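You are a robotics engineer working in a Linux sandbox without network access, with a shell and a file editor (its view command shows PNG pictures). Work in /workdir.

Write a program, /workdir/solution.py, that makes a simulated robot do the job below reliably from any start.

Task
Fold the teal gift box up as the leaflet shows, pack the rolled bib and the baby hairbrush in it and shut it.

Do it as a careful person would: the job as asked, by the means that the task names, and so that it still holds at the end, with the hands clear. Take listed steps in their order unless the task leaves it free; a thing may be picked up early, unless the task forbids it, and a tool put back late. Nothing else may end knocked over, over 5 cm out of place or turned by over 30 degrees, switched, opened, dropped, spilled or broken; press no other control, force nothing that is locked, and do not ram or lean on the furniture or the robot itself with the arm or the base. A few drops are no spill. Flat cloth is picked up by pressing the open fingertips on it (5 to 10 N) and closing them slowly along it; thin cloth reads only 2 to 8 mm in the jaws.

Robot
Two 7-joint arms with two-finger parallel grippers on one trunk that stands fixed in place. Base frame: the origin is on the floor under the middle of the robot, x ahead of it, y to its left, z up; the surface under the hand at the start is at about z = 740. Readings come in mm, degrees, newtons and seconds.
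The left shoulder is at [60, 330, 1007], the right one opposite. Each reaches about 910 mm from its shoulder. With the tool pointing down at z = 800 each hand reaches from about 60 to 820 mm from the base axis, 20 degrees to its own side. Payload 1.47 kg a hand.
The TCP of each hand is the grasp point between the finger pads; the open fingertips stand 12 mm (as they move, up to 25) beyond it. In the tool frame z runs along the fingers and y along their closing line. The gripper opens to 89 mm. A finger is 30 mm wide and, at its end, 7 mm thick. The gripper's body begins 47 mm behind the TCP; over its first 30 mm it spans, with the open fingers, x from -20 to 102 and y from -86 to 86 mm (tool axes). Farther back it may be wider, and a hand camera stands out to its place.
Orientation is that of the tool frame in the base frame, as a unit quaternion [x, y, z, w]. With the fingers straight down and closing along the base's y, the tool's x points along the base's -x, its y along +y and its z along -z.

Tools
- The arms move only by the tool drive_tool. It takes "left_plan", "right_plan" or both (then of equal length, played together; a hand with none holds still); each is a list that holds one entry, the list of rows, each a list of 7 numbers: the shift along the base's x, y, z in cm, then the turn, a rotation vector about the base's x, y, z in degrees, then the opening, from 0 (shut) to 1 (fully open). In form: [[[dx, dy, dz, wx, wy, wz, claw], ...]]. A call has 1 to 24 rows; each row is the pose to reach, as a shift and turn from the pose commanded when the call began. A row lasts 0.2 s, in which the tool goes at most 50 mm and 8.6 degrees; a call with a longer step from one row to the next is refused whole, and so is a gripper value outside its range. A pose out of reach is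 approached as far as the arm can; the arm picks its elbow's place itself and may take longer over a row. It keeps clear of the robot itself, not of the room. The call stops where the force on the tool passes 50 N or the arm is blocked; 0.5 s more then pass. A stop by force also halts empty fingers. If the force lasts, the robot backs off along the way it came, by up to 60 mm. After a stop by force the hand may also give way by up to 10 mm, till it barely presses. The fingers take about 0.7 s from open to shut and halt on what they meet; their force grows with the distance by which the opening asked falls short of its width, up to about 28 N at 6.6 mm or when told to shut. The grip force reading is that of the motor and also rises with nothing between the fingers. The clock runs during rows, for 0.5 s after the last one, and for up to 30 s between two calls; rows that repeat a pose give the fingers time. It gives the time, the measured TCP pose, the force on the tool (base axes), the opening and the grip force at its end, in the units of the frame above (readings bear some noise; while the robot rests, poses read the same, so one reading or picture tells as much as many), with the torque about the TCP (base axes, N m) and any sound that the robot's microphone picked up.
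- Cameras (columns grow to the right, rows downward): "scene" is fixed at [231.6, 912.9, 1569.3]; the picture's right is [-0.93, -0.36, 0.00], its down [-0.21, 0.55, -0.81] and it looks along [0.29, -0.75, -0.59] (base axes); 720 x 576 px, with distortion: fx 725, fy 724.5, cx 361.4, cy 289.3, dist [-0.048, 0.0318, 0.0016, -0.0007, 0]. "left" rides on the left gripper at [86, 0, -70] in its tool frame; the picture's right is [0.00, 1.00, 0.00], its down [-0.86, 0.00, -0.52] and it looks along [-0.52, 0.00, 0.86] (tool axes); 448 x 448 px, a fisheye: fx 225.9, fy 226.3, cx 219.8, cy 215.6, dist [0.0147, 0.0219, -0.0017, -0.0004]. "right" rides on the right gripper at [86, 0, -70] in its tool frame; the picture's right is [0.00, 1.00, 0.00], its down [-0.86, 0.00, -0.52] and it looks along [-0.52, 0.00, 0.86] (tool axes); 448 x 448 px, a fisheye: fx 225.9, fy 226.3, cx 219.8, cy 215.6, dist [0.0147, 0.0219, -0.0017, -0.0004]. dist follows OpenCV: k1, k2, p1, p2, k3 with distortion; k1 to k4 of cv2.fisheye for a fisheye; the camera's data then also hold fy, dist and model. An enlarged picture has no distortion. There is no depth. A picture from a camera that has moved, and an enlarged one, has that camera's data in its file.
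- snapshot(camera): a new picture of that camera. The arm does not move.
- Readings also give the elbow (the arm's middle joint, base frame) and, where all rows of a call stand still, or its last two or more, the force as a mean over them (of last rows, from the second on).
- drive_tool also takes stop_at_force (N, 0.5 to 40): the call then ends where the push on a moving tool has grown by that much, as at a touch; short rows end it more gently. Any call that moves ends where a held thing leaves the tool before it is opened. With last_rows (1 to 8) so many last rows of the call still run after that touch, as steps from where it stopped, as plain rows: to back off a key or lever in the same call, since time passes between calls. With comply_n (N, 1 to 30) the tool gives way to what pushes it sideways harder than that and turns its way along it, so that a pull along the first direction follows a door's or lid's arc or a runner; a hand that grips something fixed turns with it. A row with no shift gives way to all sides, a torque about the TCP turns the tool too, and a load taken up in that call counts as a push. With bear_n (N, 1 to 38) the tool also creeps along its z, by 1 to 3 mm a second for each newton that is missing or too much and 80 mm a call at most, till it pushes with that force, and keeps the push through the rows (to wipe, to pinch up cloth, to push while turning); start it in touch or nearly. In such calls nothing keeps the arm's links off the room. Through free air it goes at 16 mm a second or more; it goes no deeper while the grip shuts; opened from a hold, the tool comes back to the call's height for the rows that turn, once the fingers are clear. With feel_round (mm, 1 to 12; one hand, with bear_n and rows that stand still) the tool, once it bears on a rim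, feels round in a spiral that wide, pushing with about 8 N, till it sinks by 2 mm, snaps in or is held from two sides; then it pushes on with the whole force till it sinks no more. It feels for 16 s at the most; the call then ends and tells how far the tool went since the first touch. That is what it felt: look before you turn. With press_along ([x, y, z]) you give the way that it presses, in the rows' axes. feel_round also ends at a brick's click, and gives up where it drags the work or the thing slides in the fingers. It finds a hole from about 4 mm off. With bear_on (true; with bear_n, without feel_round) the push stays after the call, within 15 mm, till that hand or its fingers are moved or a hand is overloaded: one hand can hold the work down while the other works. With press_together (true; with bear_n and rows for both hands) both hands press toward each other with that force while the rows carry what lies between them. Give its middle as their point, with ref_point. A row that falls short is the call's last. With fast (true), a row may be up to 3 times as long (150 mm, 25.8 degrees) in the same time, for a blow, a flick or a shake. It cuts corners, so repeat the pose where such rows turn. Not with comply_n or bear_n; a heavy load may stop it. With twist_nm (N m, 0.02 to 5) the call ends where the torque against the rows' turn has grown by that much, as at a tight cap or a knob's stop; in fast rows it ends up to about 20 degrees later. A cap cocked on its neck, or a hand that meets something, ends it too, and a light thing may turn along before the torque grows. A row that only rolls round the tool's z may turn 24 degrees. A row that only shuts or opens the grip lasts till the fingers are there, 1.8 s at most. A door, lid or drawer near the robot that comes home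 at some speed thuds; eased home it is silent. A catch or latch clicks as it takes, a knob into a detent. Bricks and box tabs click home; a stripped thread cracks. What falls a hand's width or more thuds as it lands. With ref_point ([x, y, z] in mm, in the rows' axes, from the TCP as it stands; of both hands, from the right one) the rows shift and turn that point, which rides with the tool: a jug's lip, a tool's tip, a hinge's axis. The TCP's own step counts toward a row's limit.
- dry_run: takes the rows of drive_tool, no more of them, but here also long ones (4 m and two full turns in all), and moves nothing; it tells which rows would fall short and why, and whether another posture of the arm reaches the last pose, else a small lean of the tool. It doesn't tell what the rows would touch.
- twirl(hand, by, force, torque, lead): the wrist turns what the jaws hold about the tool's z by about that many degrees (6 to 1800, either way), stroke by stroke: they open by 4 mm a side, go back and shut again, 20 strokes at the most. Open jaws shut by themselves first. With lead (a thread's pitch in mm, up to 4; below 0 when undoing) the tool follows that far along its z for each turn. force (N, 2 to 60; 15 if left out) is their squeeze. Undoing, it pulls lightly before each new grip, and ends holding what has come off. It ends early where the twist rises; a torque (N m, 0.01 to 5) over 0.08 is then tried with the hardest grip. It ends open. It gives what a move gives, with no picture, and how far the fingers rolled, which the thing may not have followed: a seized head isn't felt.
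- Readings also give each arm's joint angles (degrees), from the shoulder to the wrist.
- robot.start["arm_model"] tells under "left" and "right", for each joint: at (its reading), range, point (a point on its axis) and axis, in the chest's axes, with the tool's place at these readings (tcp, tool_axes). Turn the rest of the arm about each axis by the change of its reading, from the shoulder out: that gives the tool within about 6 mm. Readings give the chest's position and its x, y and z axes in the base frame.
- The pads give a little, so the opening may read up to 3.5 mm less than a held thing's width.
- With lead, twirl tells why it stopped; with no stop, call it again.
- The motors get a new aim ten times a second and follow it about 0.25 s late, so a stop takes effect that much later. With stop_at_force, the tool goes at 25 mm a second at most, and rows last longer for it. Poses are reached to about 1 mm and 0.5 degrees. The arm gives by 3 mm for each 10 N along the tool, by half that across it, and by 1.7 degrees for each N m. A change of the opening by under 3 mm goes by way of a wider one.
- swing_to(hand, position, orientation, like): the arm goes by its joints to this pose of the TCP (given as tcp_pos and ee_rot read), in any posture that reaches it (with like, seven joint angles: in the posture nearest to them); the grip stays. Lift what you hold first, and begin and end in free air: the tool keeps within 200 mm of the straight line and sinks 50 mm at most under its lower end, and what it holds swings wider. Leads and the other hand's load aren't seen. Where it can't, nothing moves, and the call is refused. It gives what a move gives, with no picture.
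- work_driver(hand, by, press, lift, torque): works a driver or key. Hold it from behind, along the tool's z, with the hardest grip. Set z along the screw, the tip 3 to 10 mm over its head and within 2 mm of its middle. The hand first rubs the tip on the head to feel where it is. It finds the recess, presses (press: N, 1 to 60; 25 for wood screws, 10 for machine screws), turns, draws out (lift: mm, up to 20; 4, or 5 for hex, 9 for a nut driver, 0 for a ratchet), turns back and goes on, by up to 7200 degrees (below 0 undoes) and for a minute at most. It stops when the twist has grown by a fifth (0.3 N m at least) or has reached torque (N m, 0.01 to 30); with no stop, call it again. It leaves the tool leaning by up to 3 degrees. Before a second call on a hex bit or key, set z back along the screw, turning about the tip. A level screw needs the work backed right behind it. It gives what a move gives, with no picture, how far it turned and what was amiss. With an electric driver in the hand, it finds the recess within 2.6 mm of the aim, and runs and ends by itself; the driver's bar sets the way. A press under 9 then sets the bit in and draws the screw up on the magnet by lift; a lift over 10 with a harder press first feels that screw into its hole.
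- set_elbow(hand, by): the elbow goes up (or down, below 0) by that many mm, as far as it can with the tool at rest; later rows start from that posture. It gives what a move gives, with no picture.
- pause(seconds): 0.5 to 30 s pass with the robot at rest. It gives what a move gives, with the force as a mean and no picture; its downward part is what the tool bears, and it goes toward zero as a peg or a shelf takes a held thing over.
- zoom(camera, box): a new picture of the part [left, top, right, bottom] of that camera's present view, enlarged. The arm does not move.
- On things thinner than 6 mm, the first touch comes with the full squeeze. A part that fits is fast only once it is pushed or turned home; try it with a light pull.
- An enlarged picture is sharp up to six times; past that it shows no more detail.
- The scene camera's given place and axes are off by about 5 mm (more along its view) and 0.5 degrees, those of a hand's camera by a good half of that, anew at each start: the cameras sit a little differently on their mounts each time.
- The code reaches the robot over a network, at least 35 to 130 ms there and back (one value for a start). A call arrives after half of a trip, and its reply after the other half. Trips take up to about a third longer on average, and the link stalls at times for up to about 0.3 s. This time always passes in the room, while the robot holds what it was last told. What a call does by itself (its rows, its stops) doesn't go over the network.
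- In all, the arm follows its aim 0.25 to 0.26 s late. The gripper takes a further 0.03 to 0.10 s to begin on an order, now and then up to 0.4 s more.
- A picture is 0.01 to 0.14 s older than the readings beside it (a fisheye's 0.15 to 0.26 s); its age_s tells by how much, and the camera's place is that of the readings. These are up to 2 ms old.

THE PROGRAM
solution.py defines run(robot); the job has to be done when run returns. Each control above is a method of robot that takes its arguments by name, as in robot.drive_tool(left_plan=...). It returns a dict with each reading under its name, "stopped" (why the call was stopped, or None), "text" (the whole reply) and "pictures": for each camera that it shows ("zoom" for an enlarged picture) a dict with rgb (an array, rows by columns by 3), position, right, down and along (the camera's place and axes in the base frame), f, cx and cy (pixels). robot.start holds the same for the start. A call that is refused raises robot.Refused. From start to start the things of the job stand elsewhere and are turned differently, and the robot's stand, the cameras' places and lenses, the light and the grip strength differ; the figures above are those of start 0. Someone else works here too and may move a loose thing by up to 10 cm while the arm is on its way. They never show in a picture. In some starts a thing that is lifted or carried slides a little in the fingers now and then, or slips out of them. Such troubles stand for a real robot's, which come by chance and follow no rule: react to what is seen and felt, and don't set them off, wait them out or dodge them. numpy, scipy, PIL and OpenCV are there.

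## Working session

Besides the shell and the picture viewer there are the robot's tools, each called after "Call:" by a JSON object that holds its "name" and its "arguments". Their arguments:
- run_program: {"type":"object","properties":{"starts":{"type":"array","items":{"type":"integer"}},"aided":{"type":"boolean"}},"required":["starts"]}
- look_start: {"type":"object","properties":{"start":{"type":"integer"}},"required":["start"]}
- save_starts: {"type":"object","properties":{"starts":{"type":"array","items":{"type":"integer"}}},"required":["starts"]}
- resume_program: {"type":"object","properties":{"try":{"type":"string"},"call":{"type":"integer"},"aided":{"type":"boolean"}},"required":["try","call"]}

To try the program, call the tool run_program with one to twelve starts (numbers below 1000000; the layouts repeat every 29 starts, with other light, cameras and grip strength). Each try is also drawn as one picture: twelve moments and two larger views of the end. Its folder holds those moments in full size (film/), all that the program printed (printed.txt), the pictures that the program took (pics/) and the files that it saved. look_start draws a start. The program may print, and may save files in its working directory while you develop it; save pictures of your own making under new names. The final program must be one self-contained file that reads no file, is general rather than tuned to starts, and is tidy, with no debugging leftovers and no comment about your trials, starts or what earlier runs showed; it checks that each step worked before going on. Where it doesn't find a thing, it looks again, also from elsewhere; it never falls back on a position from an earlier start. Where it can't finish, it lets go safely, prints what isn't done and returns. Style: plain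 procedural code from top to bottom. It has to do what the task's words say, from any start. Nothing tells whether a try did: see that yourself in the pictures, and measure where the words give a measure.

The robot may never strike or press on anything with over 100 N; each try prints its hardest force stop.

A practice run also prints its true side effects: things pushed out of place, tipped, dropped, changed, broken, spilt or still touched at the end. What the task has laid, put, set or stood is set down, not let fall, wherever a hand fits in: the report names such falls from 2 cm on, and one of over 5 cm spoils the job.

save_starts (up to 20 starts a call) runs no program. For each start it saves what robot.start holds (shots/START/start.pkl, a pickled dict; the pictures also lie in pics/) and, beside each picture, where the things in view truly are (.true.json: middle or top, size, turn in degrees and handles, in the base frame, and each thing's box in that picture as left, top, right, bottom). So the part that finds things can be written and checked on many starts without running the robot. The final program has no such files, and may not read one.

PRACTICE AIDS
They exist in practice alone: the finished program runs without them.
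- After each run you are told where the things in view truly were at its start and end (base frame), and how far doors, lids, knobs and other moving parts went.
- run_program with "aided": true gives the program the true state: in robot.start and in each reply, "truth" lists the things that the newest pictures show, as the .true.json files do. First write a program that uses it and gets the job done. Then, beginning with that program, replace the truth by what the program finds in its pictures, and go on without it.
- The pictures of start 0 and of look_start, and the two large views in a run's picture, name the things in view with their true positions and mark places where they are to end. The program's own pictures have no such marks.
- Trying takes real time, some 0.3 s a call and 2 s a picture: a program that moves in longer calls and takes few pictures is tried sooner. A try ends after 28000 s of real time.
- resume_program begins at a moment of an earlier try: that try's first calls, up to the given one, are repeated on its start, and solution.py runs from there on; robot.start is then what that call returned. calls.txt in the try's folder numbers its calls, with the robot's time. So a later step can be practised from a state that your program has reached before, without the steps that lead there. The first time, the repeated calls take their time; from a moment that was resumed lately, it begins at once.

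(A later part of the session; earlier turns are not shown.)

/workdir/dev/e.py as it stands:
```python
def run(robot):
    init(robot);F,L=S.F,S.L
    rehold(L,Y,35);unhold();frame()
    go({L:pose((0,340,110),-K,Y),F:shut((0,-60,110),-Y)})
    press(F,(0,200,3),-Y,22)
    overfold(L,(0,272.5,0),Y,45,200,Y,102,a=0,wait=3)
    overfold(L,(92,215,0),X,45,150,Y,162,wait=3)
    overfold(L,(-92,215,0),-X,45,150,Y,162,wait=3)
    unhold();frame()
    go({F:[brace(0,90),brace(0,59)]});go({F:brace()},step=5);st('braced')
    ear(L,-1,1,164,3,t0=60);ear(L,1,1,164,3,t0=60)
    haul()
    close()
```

```bash
cd /workdir && cat src/p4.py; cat src/hook.py; cat src/e.py; cat b.sh rs.py
```

```text
# ---------------------------------------------------------------- folding

def edge_at(angle, length):
    """Where a panel's lower outer corner is, out from its hinge and above the table."""
    return vec(length * cos(angle) + 1.5 * sin(angle), 1.5 + length * sin(angle) - 1.5 * cos(angle))


def lift_edge(hand, at, out, length, torque, end, springy=16, push=16):
    """Start a flat panel's fold: a finger pushes on its cut edge toward the hinge and climbs,
    so that friction takes the edge along. at(out, up) gives the finger's pose."""
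    holder, touch, trim = S.pin.hand, length + 6, 0

    def leaning(n):
        return {hand: loaded(hand, at(touch - trim, 0), Z * 2 + out * n), holder: pinning(-out * n * .7)}

    move({hand: [at(touch + 9, 90), at(touch + 9, 3)]}, free=True)
    for _ in range(3):
        move({hand: [at(touch + 7, 1), at(touch + 6, 0), loaded(hand, at(touch + 5, 0), Z * 2),
                     loaded(hand, at(touch + 2, 0), Z * 2 + out), leaning(2)[hand]], holder: pinning()})
        move(leaning(push * .6), step=2, hold=2)
        trim += np.clip((push * .6 - force(hand) @ out) / 1.4, -4, 4)
        move(leaning(push), step=2, hold=2)
        reached = 0
        for angles in ([0, 1, 2, 4, 6, 9, 12, 16, 20, 25, 30], np.linspace(30, end, 5)[1:]):
            paths = {hand: [], holder: []}
            for angle in angles:
                slant = angle - np.degrees(np.arcsin(torque * min(1, angle / springy) / push / length))
                load = push * (out * cos(slant) + Z * sin(slant))
                u, z = edge_at(angle, length)
                paths[hand].append(loaded(hand, at(u + 6 - trim - sin(angle), z), load))
                paths[holder].append(pinning(-out * (load @ out) * .7))
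            move(paths, hold=2)
            if force(hand) @ load / push < 4:
                break
            reached = angles[-1]
        move({hand: [at(touch - trim + 8, z - 5), at(touch - trim + 16, 4)], holder: pinning()},
             step=15, free=True)
        if reached:
            return


def fold_panel(name, y, length, torque, end, dwell, enough):
    """Crease a panel that lies flat by bending it to end, so that it springs back to enough."""
    hand, out = other(S.pin.hand), PANELS[name].outward
    hinge = vec(PANELS[name].hinge[0], y, 0)

    def at(u, z):
        if name == "flap":
            return pose(hinge + out * (u + 9) + Z * z, -Z, out)
        return finger(hinge + out * u + Z * z, outward(hand), 20)

    def pushing(angle):
        u, z = edge_at(angle, np.interp(angle, [80, 110], [length, length - 11]))
        load = out / max(z, 35) if angle < 60 else (out * sin(angle) - Z * cos(angle)) / np.hypot(u, z)
        return loaded(hand, at(u + np.interp(angle, [60, 85], [12, 6]),
                               max(3, z - np.interp(angle, [60, 85, 110], [14, 11, 0]))), load * torque)

    if S.folds.get(name, 0) < 14:
        lift_edge(hand, at, out, length, torque, 48)
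    else:
        move({hand: [at(length + 22, 90), at(length + 22, 4)]}, free=True)
    move({hand: [pushing(angle) for angle in (15, 22, 30, 37, 44, 52, 60)]}, hold=2)
    move({hand: [pushing(angle) for angle in (*range(70, end - 5, 10), end - 4, end)]}, hold=2)
    wait(dwell)
    clear = max(24, edge_at(end * .45, length)[0] + 14)
    move({hand: [pushing(angle) for angle in range(end - 20, min(90, end - 45), -15)]
          + [at(clear, 47), at(clear, 100)]}, free=True)
    inspect(name)
    if S.folds[name] < enough:
        raise Hitch(f"the {name} stays at only {S.folds[name]:.0f} degrees")


def fold_side(sx):
    pin(S.L, (0, 6, 3))
    fold_panel(END[sx] + " side", -6, 53, 170, 148, 7, 70)


def fold_wing(sx):
    pin(S.F, (0, 200, 3), 22)
    fold_panel(END[sx] + " wing", 215, 45, 150, 162, 3, 80)


def fold_flap():
    """The flap is creased only lightly: its spring against the front wall keeps the lid shut."""
    pin(S.F, (0, 200, 3), 22)
    fold_panel("flap", 272.5, 45, 200, 102, 3, 42)


def sweep_ear(hand, sx, start, end, dwell):
    """Turn an ear of a standing side inward with a finger, from the angle start to end."""
    out = outward(hand)

    def at(angle, clearance=0, up=0):
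        along, behind = out * cos(angle) - X * sx * sin(angle), out * sin(angle) + X * sx * cos(angle)
        radius = np.interp(angle, [20, 45, 90, 145], [49, 44, 41, 36])
        half_finger = max(15 * abs(behind[1]) + 6 * abs(behind[0]), 7 * abs(behind[1]) + 13 * abs(behind[0]))
        return finger(X * sx * 98 + out * 73.4 + along * radius + behind * (1.5 + half_finger + clearance)
                      + Z * (up + np.interp(angle, [-20, 45, 90], [4, 10, 12])), out, 20)

    move({hand: [at(start, 14, 70), at(start, 14)]}, free=True)
    angles = (-20, -10, 0, 10, 20, 30, 45, 60, 75, 90, 105, 120, 135, 148, (148 + end) / 2, end)
    move({hand: [at(angle) for angle in angles if angle >= start]}, hold=1)
    wait(dwell)
    move({hand: [at(angle) for angle in (150, 130, 110, 90, 70)] + [at(65, up=70)]}, free=True)


def fold_ear(sx, wall):
    hand = S.F if wall == "front" else S.L
    name = f"{END[sx]} {wall} ear"
    pin(other(hand), (0, 6 if wall == "front" else -6, 3))
    sweep_ear(hand, sx, -20, 148, 2)
    S.folds[name] = 80
    inspect(name)
    if S.folds[name] < 45 or S.folds[END[sx] + " side"] < 68:
        raise Hitch(f"the {name} still stands out")
    S.folds[name] = 80


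def curl_inner_wall():
    """Crease the top of the front wall while that still lies flat; standing, it has no room for it."""
    pin(S.L, (0, 35, 3))
    hand, torque = S.F, 225

    def at(u, z):
        return pose((0, -85.5 - u, z), -Z, -Y)

    def chain(wall, top, length=50):
        bend = wall + top - min(top / 2, 20)
        return (53 * vec(cos(wall), sin(wall)) + 7 * vec(cos(bend), sin(bend)) + edge_at(wall + top, length))

    def on_edge(wall, top):
        u, z = chain(wall, top)
        return loaded(hand, at(u + 6, max(2, z - 14)), -Y * torque / max(z, 35) * min(1, top / 30))

    def on_face(wall, top):
        u, z = chain(wall, top, 36)
        return loaded(hand, at(u + 6, z), -(Y * sin(wall + top) + Z * cos(wall + top)) * torque / 43)

    if S.folds.get("wall top", 0) < 12:
        lift_edge(hand, lambda u, z: at(u + 56.5, z), -Y, 53.5, torque, 42, 28, 14)
    else:
        move({hand: [at(132, 90), at(132, 4)]}, free=True)
    move({hand: [on_edge(0, 12), on_edge(2, 22), on_edge(6, 32), on_edge(10, 42)], S.L: pinning(Y * 3)},
         step=6, hold=1)
    move({hand: [on_edge(10, 55), on_edge(10, 68), on_face(10, 80)]}, step=6, hold=1)
    move({hand: [on_face(8, 95), on_face(5, 110), on_face(0, 125)], S.L: pinning()}, step=6, hold=1)
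    move({hand: [on_face(0, top) for top in (140, 155, 165)]}, step=6, hold=1)
    wait(6)
    move({hand: [on_face(0, top) for top in (145, 125, 105, 85)] + [at(85, 50), at(85, 95)]}, free=True)
    S.folds["inner wall"] = 6
    inspect("wall top")
    if S.folds["wall top"] < 70:
        raise Hitch("the inner wall does not stand up")


def straighten_side(sx):
    def at(x, z):
        return pose((sx * (x + 15), -50, z), -Z, X)

    move({S.F: [pose((0, -120, 100), -Z, X), at(118, 90), at(118, 38), at(104, 38)]}, free=True)
    move({S.F: at(96.5, 38)}, step=3, hold=2)
    move({S.F: [at(118, 38), at(118, 90)]}, free=True)


def lock_front():
    """Stand the front wall up, roll the inner wall over the ears and pinch its tabs into the slots."""
    pin(S.L, (0, 35, 3))
    hand = S.F

    def holding(angle, opening, up=0):
        along = lean(Y, angle / 2)
        return pose(vec(0, -76.5 - 53 * cos(angle), 1.5 + 53 * sin(angle)) - along * (32 + up), along, X, opening)

    def astride(y, z, opening, tilt):
        """The open hand with its outer fingertip at y, z."""
        return pose(vec(0, y, z) + opening / 2 * vec(0, cos(tilt), sin(tilt)), lean(-Y, tilt), X, opening)

    def pushing(angle, opening=88):
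        tilt = np.interp(angle, [20, 60], [15, 30])
        radius, drop = np.interp(angle, [15, 60], [53, 42]), np.interp(angle, [15, 60], [11, 0])
        y = -76.5 - radius * cos(angle) - 1.5 * sin(angle) + drop * tan(tilt) / 2
        return loaded(hand, astride(y, 1.5 + radius * sin(angle) - drop, opening, tilt),
                      -4 * (Y * sin(angle) + Z * cos(angle)))

    travel({hand: pose((0, -130, 170), -Z, X)})
    wall = S.folds.get("front wall", 0)
    if wall < 25:
        for sx in END:
            straighten_side(sx)
        move({hand: [holding(0, 50, 50), holding(0, 50)]})
        move({hand: holding(0, 0)}, hold=4)
        move({hand: [holding(angle, 0) for angle in (4, 10, 18, 26, 34, 40)]}, hold=3)
        move({hand: [holding(30, 0), holding(20, 0)]})
        move({hand: astride(-155, 40, 88, 5)}, step=8)
        move({hand: astride(-138, 4, 88, 15)}, step=10)
    else:
        move({hand: [lifted(pushing(wall - 15), 70), pushing(wall - 15)]}, step=20)
    move({hand: [pushing(angle) for angle in (15, 22, 30, 38, 46, 54, 62, 68, 74) if angle > wall - 15]},
         step=8, hold=1)
    move({hand: [pushing(78, opening) for opening in (75, 60, 48)]}, step=8, hold=2)
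    clicks = S.clicks
    for stage in ((-85, 36, 46, 25), (-84, 32, 44, 21), (-83, 27, 42, 16), (-81, 21, 37, 9), (-80, 14, 31, 0)):
        move({hand: loaded(hand, astride(*stage), Z * 4)}, step=4, turn_step=3, hold=1)
        if np.linalg.norm(force(hand)) > 30:
            break
    else:
        for _ in range(3):
            move({hand: pose((0, -68, 10), -Z, X, 30)}, step=4, hold=2)
            move({hand: pose((0, -68, 5.5), -Z, X, 30)}, hold=1)
            move({hand: pose((0, -70, 5), -Z, X, 0)}, hold=5)
            if width(hand) < 11.5:
                break
        move({hand: pose((0, -73, 5), -Z, X, 0)}, hold=2)
    move({hand: lifted(S.aim[hand], 2)._replace(opening=45)}, hold=2)
    move({hand: [lifted(S.aim[hand], 85), pose((0, -100, 170), -Z, X)]}, free=True)
    locked = S.clicks > clicks
    S.folds.update({"front wall": 90, "wall top": 85, "inner wall": 95 if locked else 40})
    S.folds.update({name: 89 for name in S.folds if locked and ("side" in name or "front ear" in name)})
    inspect("front wall")
    if not locked or S.folds["front wall"] < 80:
        raise Hitch("the tabs did not click into their slots")


# ---------------------------------------------------------------- packing and shutting

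def packed(name):
    """Whether a thing lies flat in the box, clear of where the wings and the flap come down."""
    half_length, half_width = {"bib": (65, 23), "brush": (67, 18)}[name]
    outline = to_box(placed(rim(half_length, half_width, 0, squareness=.5), S.things[name][None], 1)[0])
    return np.all(abs(outline[:, :2] - (0, 2)) < (81, 56))


def pack(name, y):
    unpin()
    overview()
    if not packed(name):
        hand = hover_over(name)
        if grasp_pose(name, hand, S.things[name])[1] > 15:
            carry(name, free_spot(name, S.place[None]))
        carry(name, vec(*to_base((0, y, 0))[:2], S.place[2]), 3)
    if not packed(name):
        raise Hitch(f"the {name} does not lie well in the box")


def brace_front():
    pin(S.F, (0, -61.5, 56), 18)


def raise_back():
    """Turn the back ears well in, then lift the lid by a wing, which creases the back wall's foot."""
    brace_front()
    hand = S.L

    def holding(angle, opening, up=0):
        along = lean(Y, 22 - .7 * angle)
        lid, inward = Y * cos(angle) + Z * sin(angle), Z * cos(angle) - Y * sin(angle)
        return pose(vec(-91, 76.5, 1.5) + lid * 140 + inward * 20 - along * up, along, Y, opening)

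    for sx in END:
        sweep_ear(hand, sx, 60, 164, 3)
        S.folds[END[sx] + " back ear"] = 95
    move({hand: [holding(0, 45, 80), holding(0, 45)]})
    move({hand: holding(0, 0)}, hold=4)
    if width(hand) < 1.5:
        raise Hitch("the wing is not between the fingers")
    move({hand: [holding(angle, 0) for angle in np.linspace(0, 62, 12)[1:]]}, hold=2)
    wait(2)
    move({hand: holding(62, 45)}, hold=2)
    move({hand: [holding(62, 45, 50), finger((0, 250, 230), Y)]}, free=True)
    see_box([look(hand)], "back wall")
    if S.folds["back wall"] < 15:
        raise Hitch("the lid fell back onto the table")


def pushing_lid(angle, deeper=0):
    """A finger on the lid's outside, with the lid at this angle from upright."""
    tilt, radius = np.interp(angle, [30, 66], [25, 0]), np.interp(angle, [0, 40], [95, 52])
    normal, lid = Y * cos(angle) + Z * sin(angle), Z * cos(angle) - Y * sin(angle)
    if angle >= 0:
        spot = vec(0, 76.5, 54.5) + lid * radius
    elif angle >= -25:
        spot = vec(0, 76.5, 1.5) + lid * np.interp(angle, [-25, 0], [174, 53 + radius])
    else:
        spot = vec(0, 76.5, 1.5) + lid * 196 + lean(Y, tilt) * 22
    tip = spot + normal * (1.5 - deeper) + (Y * cos(tilt) - Z * sin(tilt)) * 15
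    return loaded(S.L, pose(tip, lean(Y, tilt), Y), normal * 200 / radius * (angle > 0))


def shut_lid():
    """One hand pushes the lid over while the other backs the box and tucks the flap in."""
    def tucking(y, z, tilt=15):
        return pose(vec(0, y, z) - (Y * cos(tilt) + Z * sin(tilt)) * 15, lean(-Y, tilt), -Y)

    def push(*angles, step):
        move({S.L: [pushing_lid(angle) for angle in angles]}, step=step, hold=1)
        if np.linalg.norm(force(S.L)) > 20:
            raise Hitch("the lid is jammed")

    brace_front()
    move({S.L: [finger((0, 320, 200), Y), finger((0, 320, 15), Y)]}, free=True)
    push(-80, -70, -60, -50, -40, step=20)
    push(-30, -20, -10, 0, step=20)
    push(10, 20, 30, 40, step=20)
    brace, S.pin = S.pin.pose, None
    move({S.F: [brace, lifted(brace, 6), tucking(-88, 70, 25), tucking(-84, 45, 25), tucking(-79, 35, 25)]}, step=20)
    push(46, 52, 58, 62, 66, step=8)
    move({S.F: [tucking(-105, 60, 20), tucking(-102, 76)]}, step=20)
    for y, z in ((-90, 73), (-82, 70), (-74, 68), (-64, 67)):
        move({S.F: loaded(S.F, tucking(y, z), -Y * 3)}, step=4, hold=1)
    for angle in (70, 74, 78):
        push(angle, step=2)
    move({S.F: tucking(-110, 75)})
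    push(82, 86, 90, step=2)
    move({S.L: pushing_lid(90, 5)}, step=2, hold=2)
    wait(5)
    move({S.L: [pushing_lid(90), pushing_lid(90, -6), pushing_lid(90, -60)]}, step=8, free=True)
    S.folds.update({"back wall": 89, "lid": 90, "flap": 88, "near wing": 90, "far wing": 90})
    wait(3)
    overview("lid")
    if S.folds["lid"] < 84:
        raise Hitch("the lid stands open")


# ---------------------------------------------------------------- the job

def back_off():
    """Put down what is held, let go of the card and lift both hands clear."""
    if S.pin and S.pin.pose and force(S.pin.hand)[2] > 8:
        move({S.pin.hand: S.pin.pose}, step=8)
    S.pin = None
    if S.held and width(S.held.hand) < .5 * GRIPS[S.held.name][1]:
        S.things[S.held.name][:2] = measured(S.held.hand).at[:2]
        S.held = None
    if S.held:
        hand, origin = S.held.hand, S.held.origin
        move({hand: lifted(S.aim[hand], origin.at[2] + CARRY - S.aim[hand].at[2])})
< truncated lines 339-468 >
...AAGnAAAAAAAAgh0AAAAAAAPCJQAAAAAAAwGfAAAAAAAAgh0AAAAAAAPCJQAAAAAAAgGbAAAAAAAAgh0AAAAAAAPCJQAAAAAAAQGXAAAAAAAAgh0AAAAAAAPCJQAAAAAAAAGTAAAAAAAAgh0AAAAAAAPCJQAAAAAAAwGLAAAAAAAAgh0AAAAAAAPCJQAAAAAAAgGHAAAAAAAAgh0AAAAAAAPCJQAAAAAAAQGDAAAAAAAAgh0AAAAAAAPCJQAAAAAAAAF7AAAAAAAAgh0AAAAAAAPCJQAAAAAAAgFvAAAAAAAAgh0AAAAAAAPCJQAAAAAAAAFnAAAAAAAAgh0AAAAAAAPCJQAAAAAAAgFbAAAAAAAAgh0AAAAAAAPCJQAAAAAAAAFTAAAAAAAAgh0AAAAAAAPCJQAAAAAAAgFHAAAAAAAAgh0AAAAAAAPCJQAAAAAAAAE7AAAAAAAAgh0AAAAAAAPCJQAAAAAAAAEnAAAAAAAAgh0AAAAAAAPCJQAAAAAAAAETAAAAAAAAgh0AAAAAAAPCJQAAAAAAAAD7AAAAAAAAgh0AAAAAAAPCJQAAAAAAAwHdAAAAAAAAgh0AAAAAAAPCJQAAAAAAAYHhAAAAAAAAgh0AAAAAAAECKQAAAAAAAQG/AAAAAAAAgh0AAAAAAAECKQAAAAAAAQGrAAAAAAAAgh0AAAAAAAECKQAAAAAAAAGnAAAAAAAAgh0AAAAAAAECKQAAAAAAAwGfAAAAAAAAgh0AAAAAAAECKQAAAAAAAgGbAAAAAAAAgh0AAAAAAAECKQAAAAAAAAF7AAAAAAAAgh0AAAAAAAECKQAAAAAAAgFvAAAAAAAAgh0AAAAAAAECKQAAAAAAAAFnAAAAAAAAgh0AAAAAAAECKQAAAAAAAgFbAAAAAAAAgh0AAAAAAAECKQAAAAAAAAFTAAAAAAAAgh0AAAAAAAECKQAAAAAAAgFHAAAAAAAAgh0AAAAAAAECKQAAAAAAAAE7AAAAAAAAgh0AAAAAAAECKQAAAAAAAAEnAAAAAAAAgh0AAAAAAAECKQAAAAAAAAETAAAAAAAAgh0AAAAAAAECKQAAAAAAAAD7AAAAAAAAgh0AAAAAAAECKQAAAAAAAADTAAAAAAAAgh0AAAAAAAECKQAAAAAAAACTAAAAAAAAgh0AAAAAAAECKQAAAAAAAAAAAAAAAAAAgh0AAAAAAAECKQAAAAAAAADRAAAAAAAAgh0AAAAAAAECKQAAAAAAAAD5AAAAAAAAgh0AAAAAAAECKQAAAAAAAwHdAAAAAAAAgh0AAAAAAAECKQAAAAAAAYHhAAAAAAAAgh0AAAAAAAJCKQAAAAAAAAE7AAAAAAAAgh0AAAAAAAJCKQAAAAAAAAEnAAAA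AAAAgh0AAAAAAAJCKQAAAAAAAAETAAAAAAAAgh0AAAAAAAJCKQAAAAAAAAD7AAAAAAAAgh0AAAAAAAJCKQAAAAAAAADTAAAAAAAAgh0AAAAAAAJCKQAAAAAAAACTAAAAAAAAgh0AAAAAAAJCKQAAAAAAAAAAAAAAAAAAgh0AAAAAAAJCKQAAAAAAAACRAAAAAAAAgh0AAAAAAAJCKQAAAAAAAADRAAAAAAAAgh0AAAAAAAJCKQAAAAAAAAD5AAAAAAAAgh0AAAAAAAJCKQAAAAAAAAERAAAAAAAAgh0AAAAAAAJCKQAAAAAAAAElAAAAAAAAgh0AAAAAAAJCKQAAAAAAAAE5AAAAAAAAgh0AAAAAAAJCKQAAAAAAAAFRAAAAAAAAgh0AAAAAAAJCKQAAAAAAAgFZAAAAAAAAgh0AAAAAAAJCKQAAAAAAAwHdAAAAAAAAgh0AAAAAAAJCKQAAAAAAAYHhAAAAAAAAgh0AAAAAAAOCKQAAAAAAAAAAAAAAAAAAgh0AAAAAAAOCKQAAAAAAAACRAAAAAAAAgh0AAAAAAAOCKQAAAAAAAADRAAAAAAAAgh0AAAAAAAOCKQAAAAAAAAD5AAAAAAAAgh0AAAAAAAOCKQAAAAAAAAERAAAAAAAAgh0AAAAAAAOCKQAAAAAAAAElAAAAAAAAgh0AAAAAAAOCKQAAAAAAAAE5AAAAAAAAgh0AAAAAAAOCKQAAAAAAAgFFAAAAAAAAgh0AAAAAAAOCKQAAAAAAAAFRAAAAAAAAgh0AAAAAAAOCKQAAAAAAAgFZAAAAAAAAgh0AAAAAAAOCKQAAAAAAAAFlAAAAAAAAgh0AAAAAAAOCKQAAAAAAAwHdAAAAAAAAgh0AAAAAAAOCKQAAAAAAAYHhAAAAAAAAgh0AAAAAAADCLQAAAAAAAACTAAAAAAAAgh0AAAAAAADCLQAAAAAAAAAAAAAAAAAAgh0AAAAAAADCLQAAAAAAAAE5AAAAAAAAgh0AAAAAAADCLQAAAAAAAgFFAAAAAAAAgh0AAAAAAADCLQAAAAAAAAFRAAAAAAAAgh0AAAAAAADCLQAAAAAAAgFZAAAAAAAAgh0AAAAAAADCLQAAAAAAAAFlAAAAAAAAgh0AAAAAAADCLQAAAAAAAwHdAAAAAAAAgh0AAAAAAADCLQAAAAAAAYHhAAAAAAAAgh0AAAAAAAICLQAAAAAAAQHXAAAAAAAAgh0AAAAAAAICLQAAAAAAAoHTAAAAAAAAgh0AAAAAAAICLQAAAAAAAAD7AAAAAAAAgh0AAAAAAAICLQAAAAAAAADTAAAAAAAAgh0AAAAAAAICLQAAAAAAAACTAAAAAAAAgh0AAAAAAAICLQAAAAAAAAAAAAAAAAAAgh0AAAAAAAICLQAAAAAAAwHdAAAAAAAAgh0AAAAAAAICLQAAAAAAAYHhAAAAAAAAgh0AAAAAAANCLQAAAAAAA4HXAAAAAAAAgh0AAAAAAANCLQAAAAAAAQHXAAAAAAAAgh0AAAAAAANCLQAAAAAAAAD7AAAAAAAAgh0AAAAAAANCLQAAAAAAAADTAAAAAAAAgh0AAAAAAANCLQAAAAAAAACTAAAAAAAAgh0AAAAAAANCLQAAAAAAAAAAAAAAAAAAgh0AAAAAAANCLQAAAAAAAwHdAAAAAAAAgh0AAAAAAANCLQAAAAAAAYHhAAAAAAAAgh0AAAAAAACCMQAAAAAAA4HXAAAAAAAAgh0AAAAAAACCMQAAAAAAAQHXAAAAAAAAgh0AAAAAAACCMQAAAAAAAAD7AAAAAAAAgh0AAAAAAACCMQAAAAAAAADTAAAAAAAAgh0AAAAAAACCMQAAAAAAAACTAAAAAAAAgh0AAAAAAACCMQAAAAAAAwHdAAAAAAAAgh0AAAAAAACCMQAAAAAAAYHhAAAAAAAAgh0AAAAAAAHCMQAAAAAAA4HXAAAAAAAAgh0AAAAAAAHCMQAAAAAAAQHXAAAAAAAAgh0AAAAAAAHCMQAAAAAAAAEnAAAAAAAAgh0AAAAAAAHCMQAAAAAAAAETAAAAAAAAgh0AAAAAAAHCMQAAAAAAAAD7AAAAAAAAgh0AAAAAAAHCMQAAAAAAAADTAAAAAAAAgh0AAAAAAAHCMQAAAAAAAwHdAAAAAAAAgh0AAAAAAAHCMQAAAAAAAYHhAAAAAAAAgh0AAAAAAAMCMQAAAAAAAgHbAAAAAAAAgh0AAAAAAAMCMQAAAAAAA4HXAAAAAAAAgh0AAAAAAAMCMQAAAAAAAQHDAAAAAAAAgh0AAAAAAAMCMQAAAAAAAAEnAAAAAAAAgh0AAAAAAAMCMQAAAAAAAAETAAAAAAAAgh0AAAAAAAMCMQAAAAAAAAD7AAAAAAAAgh0AAAAAAAMCMQAAAAAAAAAAAAAA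AAAAgh0AAAAAAAMCMQAAAAAAAwHdAAAAAAAAgh0AAAAAAAMCMQAAAAAAAYHhAAAAAAAAgh0AAAAAAABCNQAAAAAAAgHbAAAAAAAAgh0AAAAAAABCNQAAAAAAA4HDAAAAAAAAgh0AAAAAAABCNQAAAAAAAQHDAAAAAAAAgh0AAAAAAABCNQAAAAAAAADTAAAAAAAAgh0AAAAAAABCNQAAAAAAAACTAAAAAAAAgh0AAAAAAABCNQAAAAAAAAAAAAAAAAAAgh0AAAAAAABCNQAAAAAAAwHdAAAAAAAAgh0AAAAAAABCNQAAAAAAAYHhAAAAAAAAgh0AAAAAAAGCNQAAAAAAAgHbAAAAAAAAgh0AAAAAAAGCNQAAAAAAA4HXAAAAAAAAgh0AAAAAAAGCNQAAAAAAA4HDAAAAAAAAgh0AAAAAAAGCNQAAAAAAAQHDAAAAAAAAgh0AAAAAAAGCNQAAAAAAAQG/AAAAAAAAgh0AAAAAAAGCNQAAAAAAAAD7AAAAAAAAgh0AAAAAAAGCNQAAAAAAAADTAAAAAAAAgh0AAAAAAAGCNQAAAAAAAACTAAAAAAAAgh0AAAAAAAGCNQAAAAAAAwHdAAAAAAAAgh0AAAAAAAGCNQAAAAAAAYHhAAAAAAAAgh0AAAAAAALCNQAAAAAAAIHfAAAAAAAAgh0AAAAAAALCNQAAAAAAAgHbAAAAAAAAgh0AAAAAAALCNQAAAAAAA4HXAAAAAAAAgh0AAAAAAALCNQAAAAAAAgHHAAAAAAAAgh0AAAAAAALCNQAAAAAAA4HDAAAAAAAAgh0AAAAAAALCNQAAAAAAAQHDAAAAAAAAgh0AAAAAAALCNQAAAAAAAADTAAAAAAAAgh0AAAAAAALCNQAAAAAAAwHdAAAAAAAAgh0AAAAAAALCNQAAAAAAAYHhAAAAAAAAgh0AAAAAAAACOQAAAAAAAIHfAAAAAAAAgh0AAAAAAAACOQAAAAAAAgHbAAAAAAAAgh0AAAAAAAACOQAAAAAAAgHHAAAAAAAAgh0AAAAAAAACOQAAAAAAA4HDAAAAAAAAgh0AAAAAAAACOQAAAAAAAQHDAAAAAAAAgh0AAAAAAAACOQAAAAAAAADTAAAAAAAAgh0AAAAAAAACOQAAAAAAAwHdAAAAAAAAgh0AAAAAAAACOQAAAAAAAYHhAAAAAAAAgh0AAAAAAAFCOQAAAAAAAIHfAAAAAAAAgh0AAAAAAAFCOQAAAAAAAgHbAAAAAAAAgh0AAAAAAAFCOQAAAAAAAgHHAAAAAAAAgh0AAAAAAAFCOQAAAAAAA4HDAAAAAAAAgh0AAAAAAAFCOQAAAAAAAQGrAAAAAAAAgh0AAAAAAAFCOQAAAAAAAAD7AAAAAAAAgh0AAAAAAAFCOQAAAAAAAADTAAAAAAAAgh0AAAAAAAFCOQAAAAAAAACTAAAAAAAAgh0AAAAAAAFCOQAAAAAAAwHdAAAAAAAAgh0AAAAAAAFCOQAAAAAAAYHhAAAAAAAAgh0AAAAAAAKCOQAAAAAAAYHjAAAAAAAAgh0AAAAAAAKCOQAAAAAAAwHfAAAAAAAAgh0AAAAAAAKCOQAAAAAAAIHfAAAAAAAAgh0AAAAAAAKCOQAAAAAAAgHbAAAAAAAAgh0AAAAAAAKCOQAAAAAAAoHTAAAAAAAAgh0AAAAAAAKCOQAAAAAAAAHTAAAAAAAAgh0AAAAAAAKCOQAAAAAAAAD7AAAAAAAAgh0AAAAAAAKCOQAAAAAAAADTAAAAAAAAgh0AAAAAAAKCOQAAAAAAAACTAAAAAAAAgh0AAAAAAAKCOQAAAAAAAAAAAAAAAAAAgh0AAAAAAAKCOQAAAAAAAwHdAAAAAAAAgh0AAAAAAAKCOQAAAAAAAYHhAAAAAAAAgh0AAAAAAAPCOQAAAAAAAoHTAAAAAAAAgh0AAAAAAAPCOQAAAAAAAAHTAAAAAAAAgh0AAAAAAAPCOQAAAAAAAQG/AAAAAAAAgh0AAAAAAAPCOQAAAAAAAAG7AAAAAAAAgh0AAAAAAAPCOQAAAAAAAQGDAAAAAAAAgh0AAAAAAAPCOQAAAAAAAAF7AAAAAAAAgh0AAAAAAAPCOQAAAAAAAgFvAAAAAAAAgh0AAAAAAAPCOQAAAAAAAADTAAAAAAAAgh0AAAAAAAPCOQAAAAAAAACTAAAAAAAAgh0AAAAAAAPCOQAAAAAAAwHdAAAAAAAAgh0AAAAAAAPCOQAAAAAAAYHhAAAAAAAAgh0CUdJRijAVzdGFydJR9lCiMCWFybV9tb2RlbJR9lCiMBGxlZnSUfZQojAJhdJRdlChHQDzrhR64UexHwADhR64UeuFHQAqj1wo9cKRHQFrpmZmZmZpHP764UeuFHrhHQFKeFHrhR65HwGJ4o9cKPXFljAV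yYW5nZZRdlChdlChHwGXgAAAAAABHQGXgAAAAAABlXZQoR8BdAAAAAAAAR0BdgAAAAAAAZV2UKEfAZeAAAAAAAEdAZeAAAAAAAGVdlChHwAgAAAAAAABHQGagAAAAAABlXZQoR8Bl4AAAAAAAR0Bl4AAAAAAAZV2UKEfAV8AAAAAAAEdAZkAAAAAAAGVdlChHwGXgAAAAAABHQGXgAAAAAABlZYwFcG9pbnSUXZQoXZQoR0BOAAAAAAAAR0B0oAAAAAAARwAAAAAAAAAAZV2UKEdATgAAAAAAAEdAdKAAAAAAAEcAAAAAAAAAAGVdlChHQElAAAAAAABHQHTzMzMzMzNHQHJMzMzMzM1lXZQoR0BXuZmZmZmaR0BzMzMzMzMzR0ByazMzMzMzZV2UKEdAeHmZmZmZmkdAXgZmZmZmZkdAcVszMzMzM2VdlChHQHh5mZmZmZpHQF4GZmZmZmZHQHFbMzMzMzNlXZQoR0B8fmZmZmZmR0BT5mZmZmZmR0BmkzMzMzMzZWWMBGF4aXOUXZQoXZQoRwAAAAAAAAAARwAAAAAAAAAAR7/wAAAAAAAAZV2UKEc/3vNNahYeT0c/7AJ1JUYKpkcAAAAAAAAAAGVdlChHP6CJoCdSVGFHv5I6Kcd5prVHv+/6Q/5ckdFlXZQoRz/hE0BOpKjBRz/rEMspXp4bRz9hNATqSowVZV2UKEe/6hYeT3Zf2Uc/4G9pRGc4HUc/0SVGCqZMMGVdlChHP+EPJ7sv7FdHP+sTQE6kqMFHPxo24uscQy1lXZQoRz8aNuLrHEMtR78aNuLrHEMtRz/wAAAAAAAAZWWMBnNsaWRlc5RdlCiJiYmJiYmJZYwDdGNwlF2UKEdAfH5mZmZmZkdAU+ZmZmZmZkdAPuZmZmZmZmWMCXRvb2xfYXhlc5RdlChdlChHv/AAAAAAAABHvzOpKjBVMmFHPxo24uscQy1lXZQoR78zqSowVTJhRz/wAAAAAAAARz8aNuLrHEMtZV2UKEe/Gjbi6xxDLUc/Gjbi6xxDLUe/8AAAAAAAAGVldYwFcmlnaHSUfZQoaJpdlChHQFLKPXCj1wpHwD4FHrhR64VHwE8euFHrhR9HQF7eFHrhR65HwDuAAAAAAABHQFJjMzMzMzNHwGNmFHrhR65laJxdlChdlChHwGXgAAAAAABHQGXgAAAAAABlXZQoR8BdAAAAAAAAR0BdgAAAAAAAZV2UKEfAZeAAAAAAAEdAZeAAAAAAAGVdlChHwAgAAAAAAABHQGagAAAAAABlXZQoR8Bl4AAAAAAAR0Bl4AAAAAAAZV2UKEfAV8AAAAAAAEdAZkAAAAAAAGVdlChHwGXgAAAAAABHQGXgAAAAAABlZWilXZQoXZQoR0BOAAAAAAAAR8B0oAAAAAAARwAAAAAAAAAAZV2UKEdATgAAAAAAAEfAdKAAAAAAAEcAAAAAAAAAAGVdlChHQDZmZmZmZmZHwH17MzMzMzNHQG+2ZmZmZmZlXZQoR0BSMzMzMzMzR8B88zMzMzMzR0BwnmZmZmZmZV2UKEdAeTmZmZmZmkfAddgAAAAAAEdAbVzMzMzMzWVdlChHQHk5mZmZmZpHwHXYAAAAAABHQG1czMzMzM1lXZQoR0B9iZmZmZmaR8Bz2ZmZmZmaR0BhPMzMzMzNZWVorl2UKF2UKEcAAAAAAAAAAEcAAAAAAAAAAEc/8AAAAAAAAGVdlChHv+7uYx+KCQNHP9BllK9PDYRHAAAAAAAAAABlXZQoR7/AaNuLrHENR7/e9PDYRNAURz/rtKIznA6/ZV2UKEe/0D/lyR0U5Ec/64RNATqSo0c/3FbVz6rNn2VdlChHP+vaURnOB19HP9nHeaa1Cw9Hv9IeT3Zf2K5lXZQoR7/a4UeuFHrhRz/tCj1wo9cKR78aNuLrHEMtZV2UKEc/Kjbi6xxDLUcAAAAAAAAAAEe/8AAAAAAAAGVlaLddlCiJiYmJiYmJZWi5XZQoR0B9iZmZmZmaR8Bz2ZmZmZmaR8AnzMzMzMzNZWi7XZQoXZQoR7/wAAAAAAAAR786NuLrHEMtR78qNuLrHEMtZV2UKEe/Ojbi6xxDLUc/8AAAAAAAAEcAAAAAAAAAAGVdlChHPyo24uscQy1HAAAAAAAAAABHv/AAAAAAAABlZXV1jApjaGVzdCBheGVzlF2UKF2UKEc/8AAAAAAAAEc/Ojbi6xxDLUcAAAAAAAAAAGVdlChHvzo24uscQy1HP/AAAAAAAABHAAAAAAAAAABlXZQoRwAAAAAAAAAARwAAAAAAAAAARz/wAAAAAAAAZWWMDmNoZXN0IHBvc2l0aW9ulF2UKEe/uZmZmZmZmkeAAAAAAAAAAEdAj3gAAAAAAGV1dX2UKIwNdGVhbCBnaWZ0IGJveJR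9lCiMBG5hbWWUjA10ZWFsIGdpZnQgYm94lIwGY2VudHJllF2UKEdAgZAAAAAAAEfAYCAAAAAAAEdAhygAAAAAAGWMBHNpemWUXZQoR0BoIAAAAAAAR0BjIAAAAAAAR0AIAAAAAAAAZYwDeWF3lEcAAAAAAAAAAIwEdGlsdJRLAIwKZm9vdF90b3BfepRdlChHQIcgAAAAAABHQIc4AAAAAABldYwKcm9sbGVkIGJpYpR9lCho64wKcm9sbGVkIGJpYpRo7V2UKEdAhmgAAAAAAEdAcYAAAAAAAEdAh4gAAAAAAGVo712UKEdAYGAAAAAAAEdAR4AAAAAAAEdAOQAAAAAAAGVo8UdAPQAAAAAAAGjySwBo812UKEdAhyAAAAAAAEdAh+gAAAAAAGV1jAZpbnNpZGWUfZQoaOuMFHRlYWwgZ2lmdCBib3ggaW5zaWRllIwDdG9wlF2UKEdAgZAAAAAAAEfAX8AAAAAAAEdAhzgAAAAAAGVo712UKEdAZMAAAAAAAEdAXQAAAAAAAGVo8UcAAAAAAAAAAHWMDmJhYnkgaGFpcmJydXNolH2UKGjrjA5iYWJ5IGhhaXJicnVzaJRo7V2UKEdAg6gAAAAAAEfAecAAAAAAAEdAh4AAAAAAAGVo712UKEdAYQAAAAAAAEdARQAAAAAAAEdAOQAAAAAAAGVo8UdAOAAAAAAAAGjySwBo812UKEdAhyAAAAAAAEdAh+gAAAAAAGV1jA5sZWZ0IGZyb250IGVhcpR9lCho64wcdGVhbCBnaWZ0IGJveCBsZWZ0IGZyb250IGVhcpRo7V2UKEdAfLAAAAAAAEfAbOAAAAAAAEdAiAAAAAAAAGWMB2hhbmRsZXOUXZRdlChHQHygAAAAAABHwG/AAAAAAABHQIeoAAAAAABlYYwFbW92ZXOUjAV0dXJuc5SMBGF4aXOUXZQoR7+5mZmZmZmaRwAAAAAAAAAARz/wAAAAAAAAZYwFcGl2b3SUXZQoR0B88AAAAAAAR8BpQAAAAAAAR0CICAAAAAAAZYwDbm93lEfAGzMzMzMzM4wJc2h1dF9vcGVulF2UKEdAVoAAAAAAAEcAAAAAAAAAAGV1jAppbm5lciB3YWxslH2UKGjrjBh0ZWFsIGdpZnQgYm94IGlubmVyIHdhbGyUaO1dlChHQIGQAAAAAABHwHJAAAAAAABHQIcwAAAAAABlagsBAABdlF2UKEdAgZAAAAAAAEfAc2AAAAAAAEdAhzAAAAAAAGVhag4BAACMBXR1cm5zlGoQAQAAXZQoR7/wAAAAAAAARwAAAAAAAAAARwAAAAAAAAAAZWoSAQAAXZQoR0CBkAAAAAAAR8BwkAAAAAAAR0CHMAAAAAAAZWoUAQAARwAAAAAAAAAAahUBAABdlChHQFaAAAAAAABHAAAAAAAAAABldYwId2FsbCB0b3CUfZQoaOuMFnRlYWwgZ2lmdCBib3ggd2FsbCB0b3CUaO1dlChHQIGQAAAAAABHwHBgAAAAAABHQIcwAAAAAABlag4BAACMBXR1cm5zlGoQAQAAXZQoR7/wAAAAAAAARwAAAAAAAAAARwAAAAAAAAAAZWoSAQAAXZQoR0CBkAAAAAAAR8BwMAAAAAAAR0CHMAAAAAAAZWoUAQAAR7+5mZmZmZmaahUBAABdlChHQFaAAAAAAABHAAAAAAAAAABldYwKZnJvbnQgd2FsbJR9lCho64wYdGVhbCBnaWZ0IGJveCBmcm9udCB3YWxslGjtXZQoR0CBkAAAAAAAR8BtAAAAAAAAR0CHMAAAAAAAZWoOAQAAjAV0dXJuc5RqEAEAAF2UKEe/8AAAAAAAAEcAAAAAAAAAAEcAAAAAAAAAAGVqEgEAAF2UKEdAgZAAAAAAAEfAacAAAAAAAEdAhygAAAAAAGVqFAEAAEcAAAAAAAAAAGoVAQAAXZQoR0BWgAAAAAAARwAAAAAAAAAAZXWMDWxlZnQgbGlkIHdpbmeUfZQojARuYW1llIwbdGVhbCBnaWZ0IGJveCBsZWZ0IGxpZCB3aW5nlIwGY2VudHJllF2UKEdAfBAAAAAAAEdAUwAAAAAAAEdAhzAAAAAAAGWMB2hhbmRsZXOUXZRdlChHQHsQAAAAAABHQFYAAAAAAABHQIcwAAAAAABlYYwFbW92ZXOUjAV0dXJuc5SMBGF4aXOUXZQoRwAAAAAAAAAARz/wAAAAAAAARwAAAAAAAAAAZYwFcGl2b3SUXZQoR0B9YAAAAAAAR0BSAAAAAAAAR0CHKAAAAAAAZYwDbm93lEc/uZmZmZmZmowJc2h1dF9vcGVulF2UKEdAVoAAAAAAAEcAAAAAAAAAAGV1jA1sZWZ0IGJhY2sgZWFylH2UKGjrjBt0ZWFsIGdpZnQgYm94IGx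lZnQgYmFjayBlYXKUaO1dlChHQHywAAAAAABHwDsAAAAAAABHQIf4AAAAAABlagsBAABdlF2UKEdAfKAAAAAAAEfAEAAAAAAAAEdAh6gAAAAAAGVhag4BAACMBXR1cm5zlGoQAQAAXZQoRz+5mZmZmZmaRwAAAAAAAAAAR7/wAAAAAAAAZWoSAQAAXZQoR0B88AAAAAAAR8BMAAAAAAAAR0CICAAAAAAAZWoUAQAAR8AbMzMzMzMzahUBAABdlChHQFaAAAAAAABHAAAAAAAAAABldYwJbGVmdCBzaWRllH2UKGjrjBd0ZWFsIGdpZnQgYm94IGxlZnQgc2lkZZRo7V2UKEdAfPAAAAAAAEfAYCAAAAAAAEdAiAAAAAAAAGVqDgEAAIwFdHVybnOUahABAABdlChHAAAAAAAAAABHP/AAAAAAAABHAAAAAAAAAABlahIBAABdlChHQH0gAAAAAABHwGAgAAAAAABHQIcoAAAAAABlahQBAABHQFUTMzMzMzNqFQEAAF2UKEdAVoAAAAAAAEcAAAAAAAAAAGV1jANsaWSUfZQoaOuMEXRlYWwgZ2lmdCBib3ggbGlklGjtXZQoR0CBkAAAAAAAR0BSAAAAAAAAR0CHMAAAAAAAZWoOAQAAjAV0dXJuc5RqEAEAAF2UKEc/8AAAAAAAAEcAAAAAAAAAAEcAAAAAAAAAAGVqEgEAAF2UKEdAgZAAAAAAAEc/8AAAAAAAAEdAhzAAAAAAAGVqFAEAAEe/uZmZmZmZmmoVAQAAXZQoR0BWgAAAAAAARwAAAAAAAAAAZXWMCXRodW1iIG51dJR9lCiMBG5hbWWUal0BAACMBmNlbnRyZZRdlChHQIBoAAAAAABHwIGAAAAAAABHQIdgAAAAAABljARzaXpllF2UKEdAPAAAAAAAAEdAPAAAAAAAAEdAMQAAAAAAAGWMA3lhd5RHQFaAAAAAAACMBHRpbHSUSwCMCmZvb3RfdG9wX3qUXZQoR0CHIAAAAAAAR0CHqAAAAAAAZXWMCWJhY2sgd2FsbJR9lCho64wXdGVhbCBnaWZ0IGJveCBiYWNrIHdhbGyUaO1dlChHQIGQAAAAAABHwDoAAAAAAABHQIcoAAAAAABlag4BAACMBXR1cm5zlGoQAQAAXZQoRz/wAAAAAAAARwAAAAAAAAAARwAAAAAAAAAAZWoSAQAAXZQoR0CBkAAAAAAAR8BKAAAAAAAAR0CHKAAAAAAAZWoUAQAARz+5mZmZmZmaahUBAABdlChHQFaAAAAAAABHAAAAAAAAAABldYwPcmlnaHQgZnJvbnQgZWFylH2UKGjrjB10ZWFsIGdpZnQgYm94IHJpZ2h0IGZyb250IGVhcpRo7V2UKEdAhLAAAAAAAEfAbQAAAAAAAEdAiAAAAAAAAGVqCwEAAF2UXZQoR0CEsAAAAAAAR8BvwAAAAAAAR0CH4AAAAAAAZWFqDgEAAIwFdHVybnOUahABAABdlChHv8Cj1wo9cKRHAAAAAAAAAABHv++uFHrhR65lahIBAABdlChHQISwAAAAAABHwGlAAAAAAABHQIgIAAAAAABlahQBAABHv9MzMzMzMzNqFQEAAF2UKEdAVoAAAAAAAEcAAAAAAAAAAGV1jAhsaWQgZmxhcJR9lCiMBG5hbWWUjBZ0ZWFsIGdpZnQgYm94IGxpZCBmbGFwlIwGY2VudHJllF2UKEdAgZAAAAAAAEdAZMAAAAAAAEdAhygAAAAAAGWMB2hhbmRsZXOUXZRdlChHQIGQAAAAAABHQGagAAAAAABHQIcoAAAAAABlYYwFbW92ZXOUjAV0dXJuc5SMBGF4aXOUXZQoRz/wAAAAAAAAR7+EeuFHrhR7RwAAAAAAAAAAZYwFcGl2b3SUXZQoR0CBkAAAAAAAR0BiAAAAAAAAR0CHMAAAAAAAZYwDbm93lEeAAAAAAAAAAIwJc2h1dF9vcGVulF2UKEdAVoAAAAAAAEcAAAAAAAAAAGV1jApyaWdodCBzaWRllH2UKGjrjBh0ZWFsIGdpZnQgYm94IHJpZ2h0IHNpZGWUaO1dlChHQISwAAAAAABHwGAgAAAAAABHQIgAAAAAAABlag4BAACMBXR1cm5zlGoQAQAAXZQoRwAAAAAAAAAAR7/wAAAAAAAARwAAAAAAAAAAZWoSAQAAXZQoR0CEmAAAAAAAR8BgIAAAAAAAR0CHKAAAAAAAZWoUAQAAR0BUszMzMzMzahUBAABdlChHQFaAAAAAAABHAAAAAAAAAABldYwOcmlnaHQgbGlkIHdpbmeUfZQoaOuMHHRlYWwgZ2lmdCBib3ggcmlnaHQgbGlkIHdpbmeUaO1dlChHQIUQAAAAAABHQFLAAAAAAABHQIcwAAAAAABlagsBAABdlF2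UKEdAhZgAAAAAAEdAVgAAAAAAAEdAhzAAAAAAAGVhag4BAACMBXR1cm5zlGoQAQAAXZQoRwAAAAAAAAAAR7/wAAAAAAAARwAAAAAAAAAAZWoSAQAAXZQoR0CEcAAAAAAAR0BSAAAAAAAAR0CHMAAAAAAAZWoUAQAARz+5mZmZmZmaahUBAABdlChHQFaAAAAAAABHAAAAAAAAAABldYwOcmlnaHQgYmFjayBlYXKUfZQoaOuMHHRlYWwgZ2lmdCBib3ggcmlnaHQgYmFjayBlYXKUaO1dlChHQISwAAAAAABHwDsAAAAAAABHQIgAAAAAAABlagsBAABdlF2UKEdAhLAAAAAAAEfAEAAAAAAAAEdAh9gAAAAAAGVhag4BAACMBXR1cm5zlGoQAQAAXZQoRz/Ao9cKPXCkRwAAAAAAAAAARz/vrhR64UeuZWoSAQAAXZQoR0CEsAAAAAAAR8BMAAAAAAAAR0CIAAAAAAAAZWoUAQAAR7/TMzMzMzMzahUBAABdlChHQFaAAAAAAABHAAAAAAAAAABldYwHbGVhZmxldJR9lCiMBG5hbWWUjAdsZWFmbGV0lIwGY2VudHJllF2UKEdAjJgAAAAAAEfAYGAAAAAAAEdAi0gAAAAAAGWMBHNpemWUXZQoR0B6QAAAAAAAR0BoIAAAAAAAR0BwkAAAAAAAZYwDeWF3lEfAWQAAAAAAAIwEdGlsdJRLAIwKZm9vdF90b3BfepRdlChHQIcgAAAAAABHQI9oAAAAAABldXWHlC4=',4,99)
#!/bin/bash
cd /workdir; cat src/p[0-9].py src/hook.py src/e.py > solution.py; python3 -m py_compile solution.py; date +%T
# usage: rs.py run_prefix step [last]  -> writes src/e.py for a resume, prints try & call
import sys,glob,base64,re,pickle,os
d=glob.glob('/workdir/runs/%s*'%sys.argv[1])[0];n=int(sys.argv[2]);last=int(sys.argv[3]) if len(sys.argv)>3 else 99
b=open(f'{d}/state{n}.pkl','rb').read()
open('/workdir/src/e.py','w').write('def run(robot): resume(robot,%r,%d,%d)\n'%(base64.b64encode(b).decode(),n,last))
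t=float(re.search(r'== %d .*? t([\d.]+)'%n,open(d+'/log.txt').read()).group(1))
L=open(d+'/calls.txt').read().split('\n')
print(os.path.basename(d),t,*[l[:70] for l in L if any(abs(float(x)-t)<.45 for x in re.findall(r'\d+\.\d+',l)[:1])],sep='\n')
os.system('/workdir/b.sh')
```

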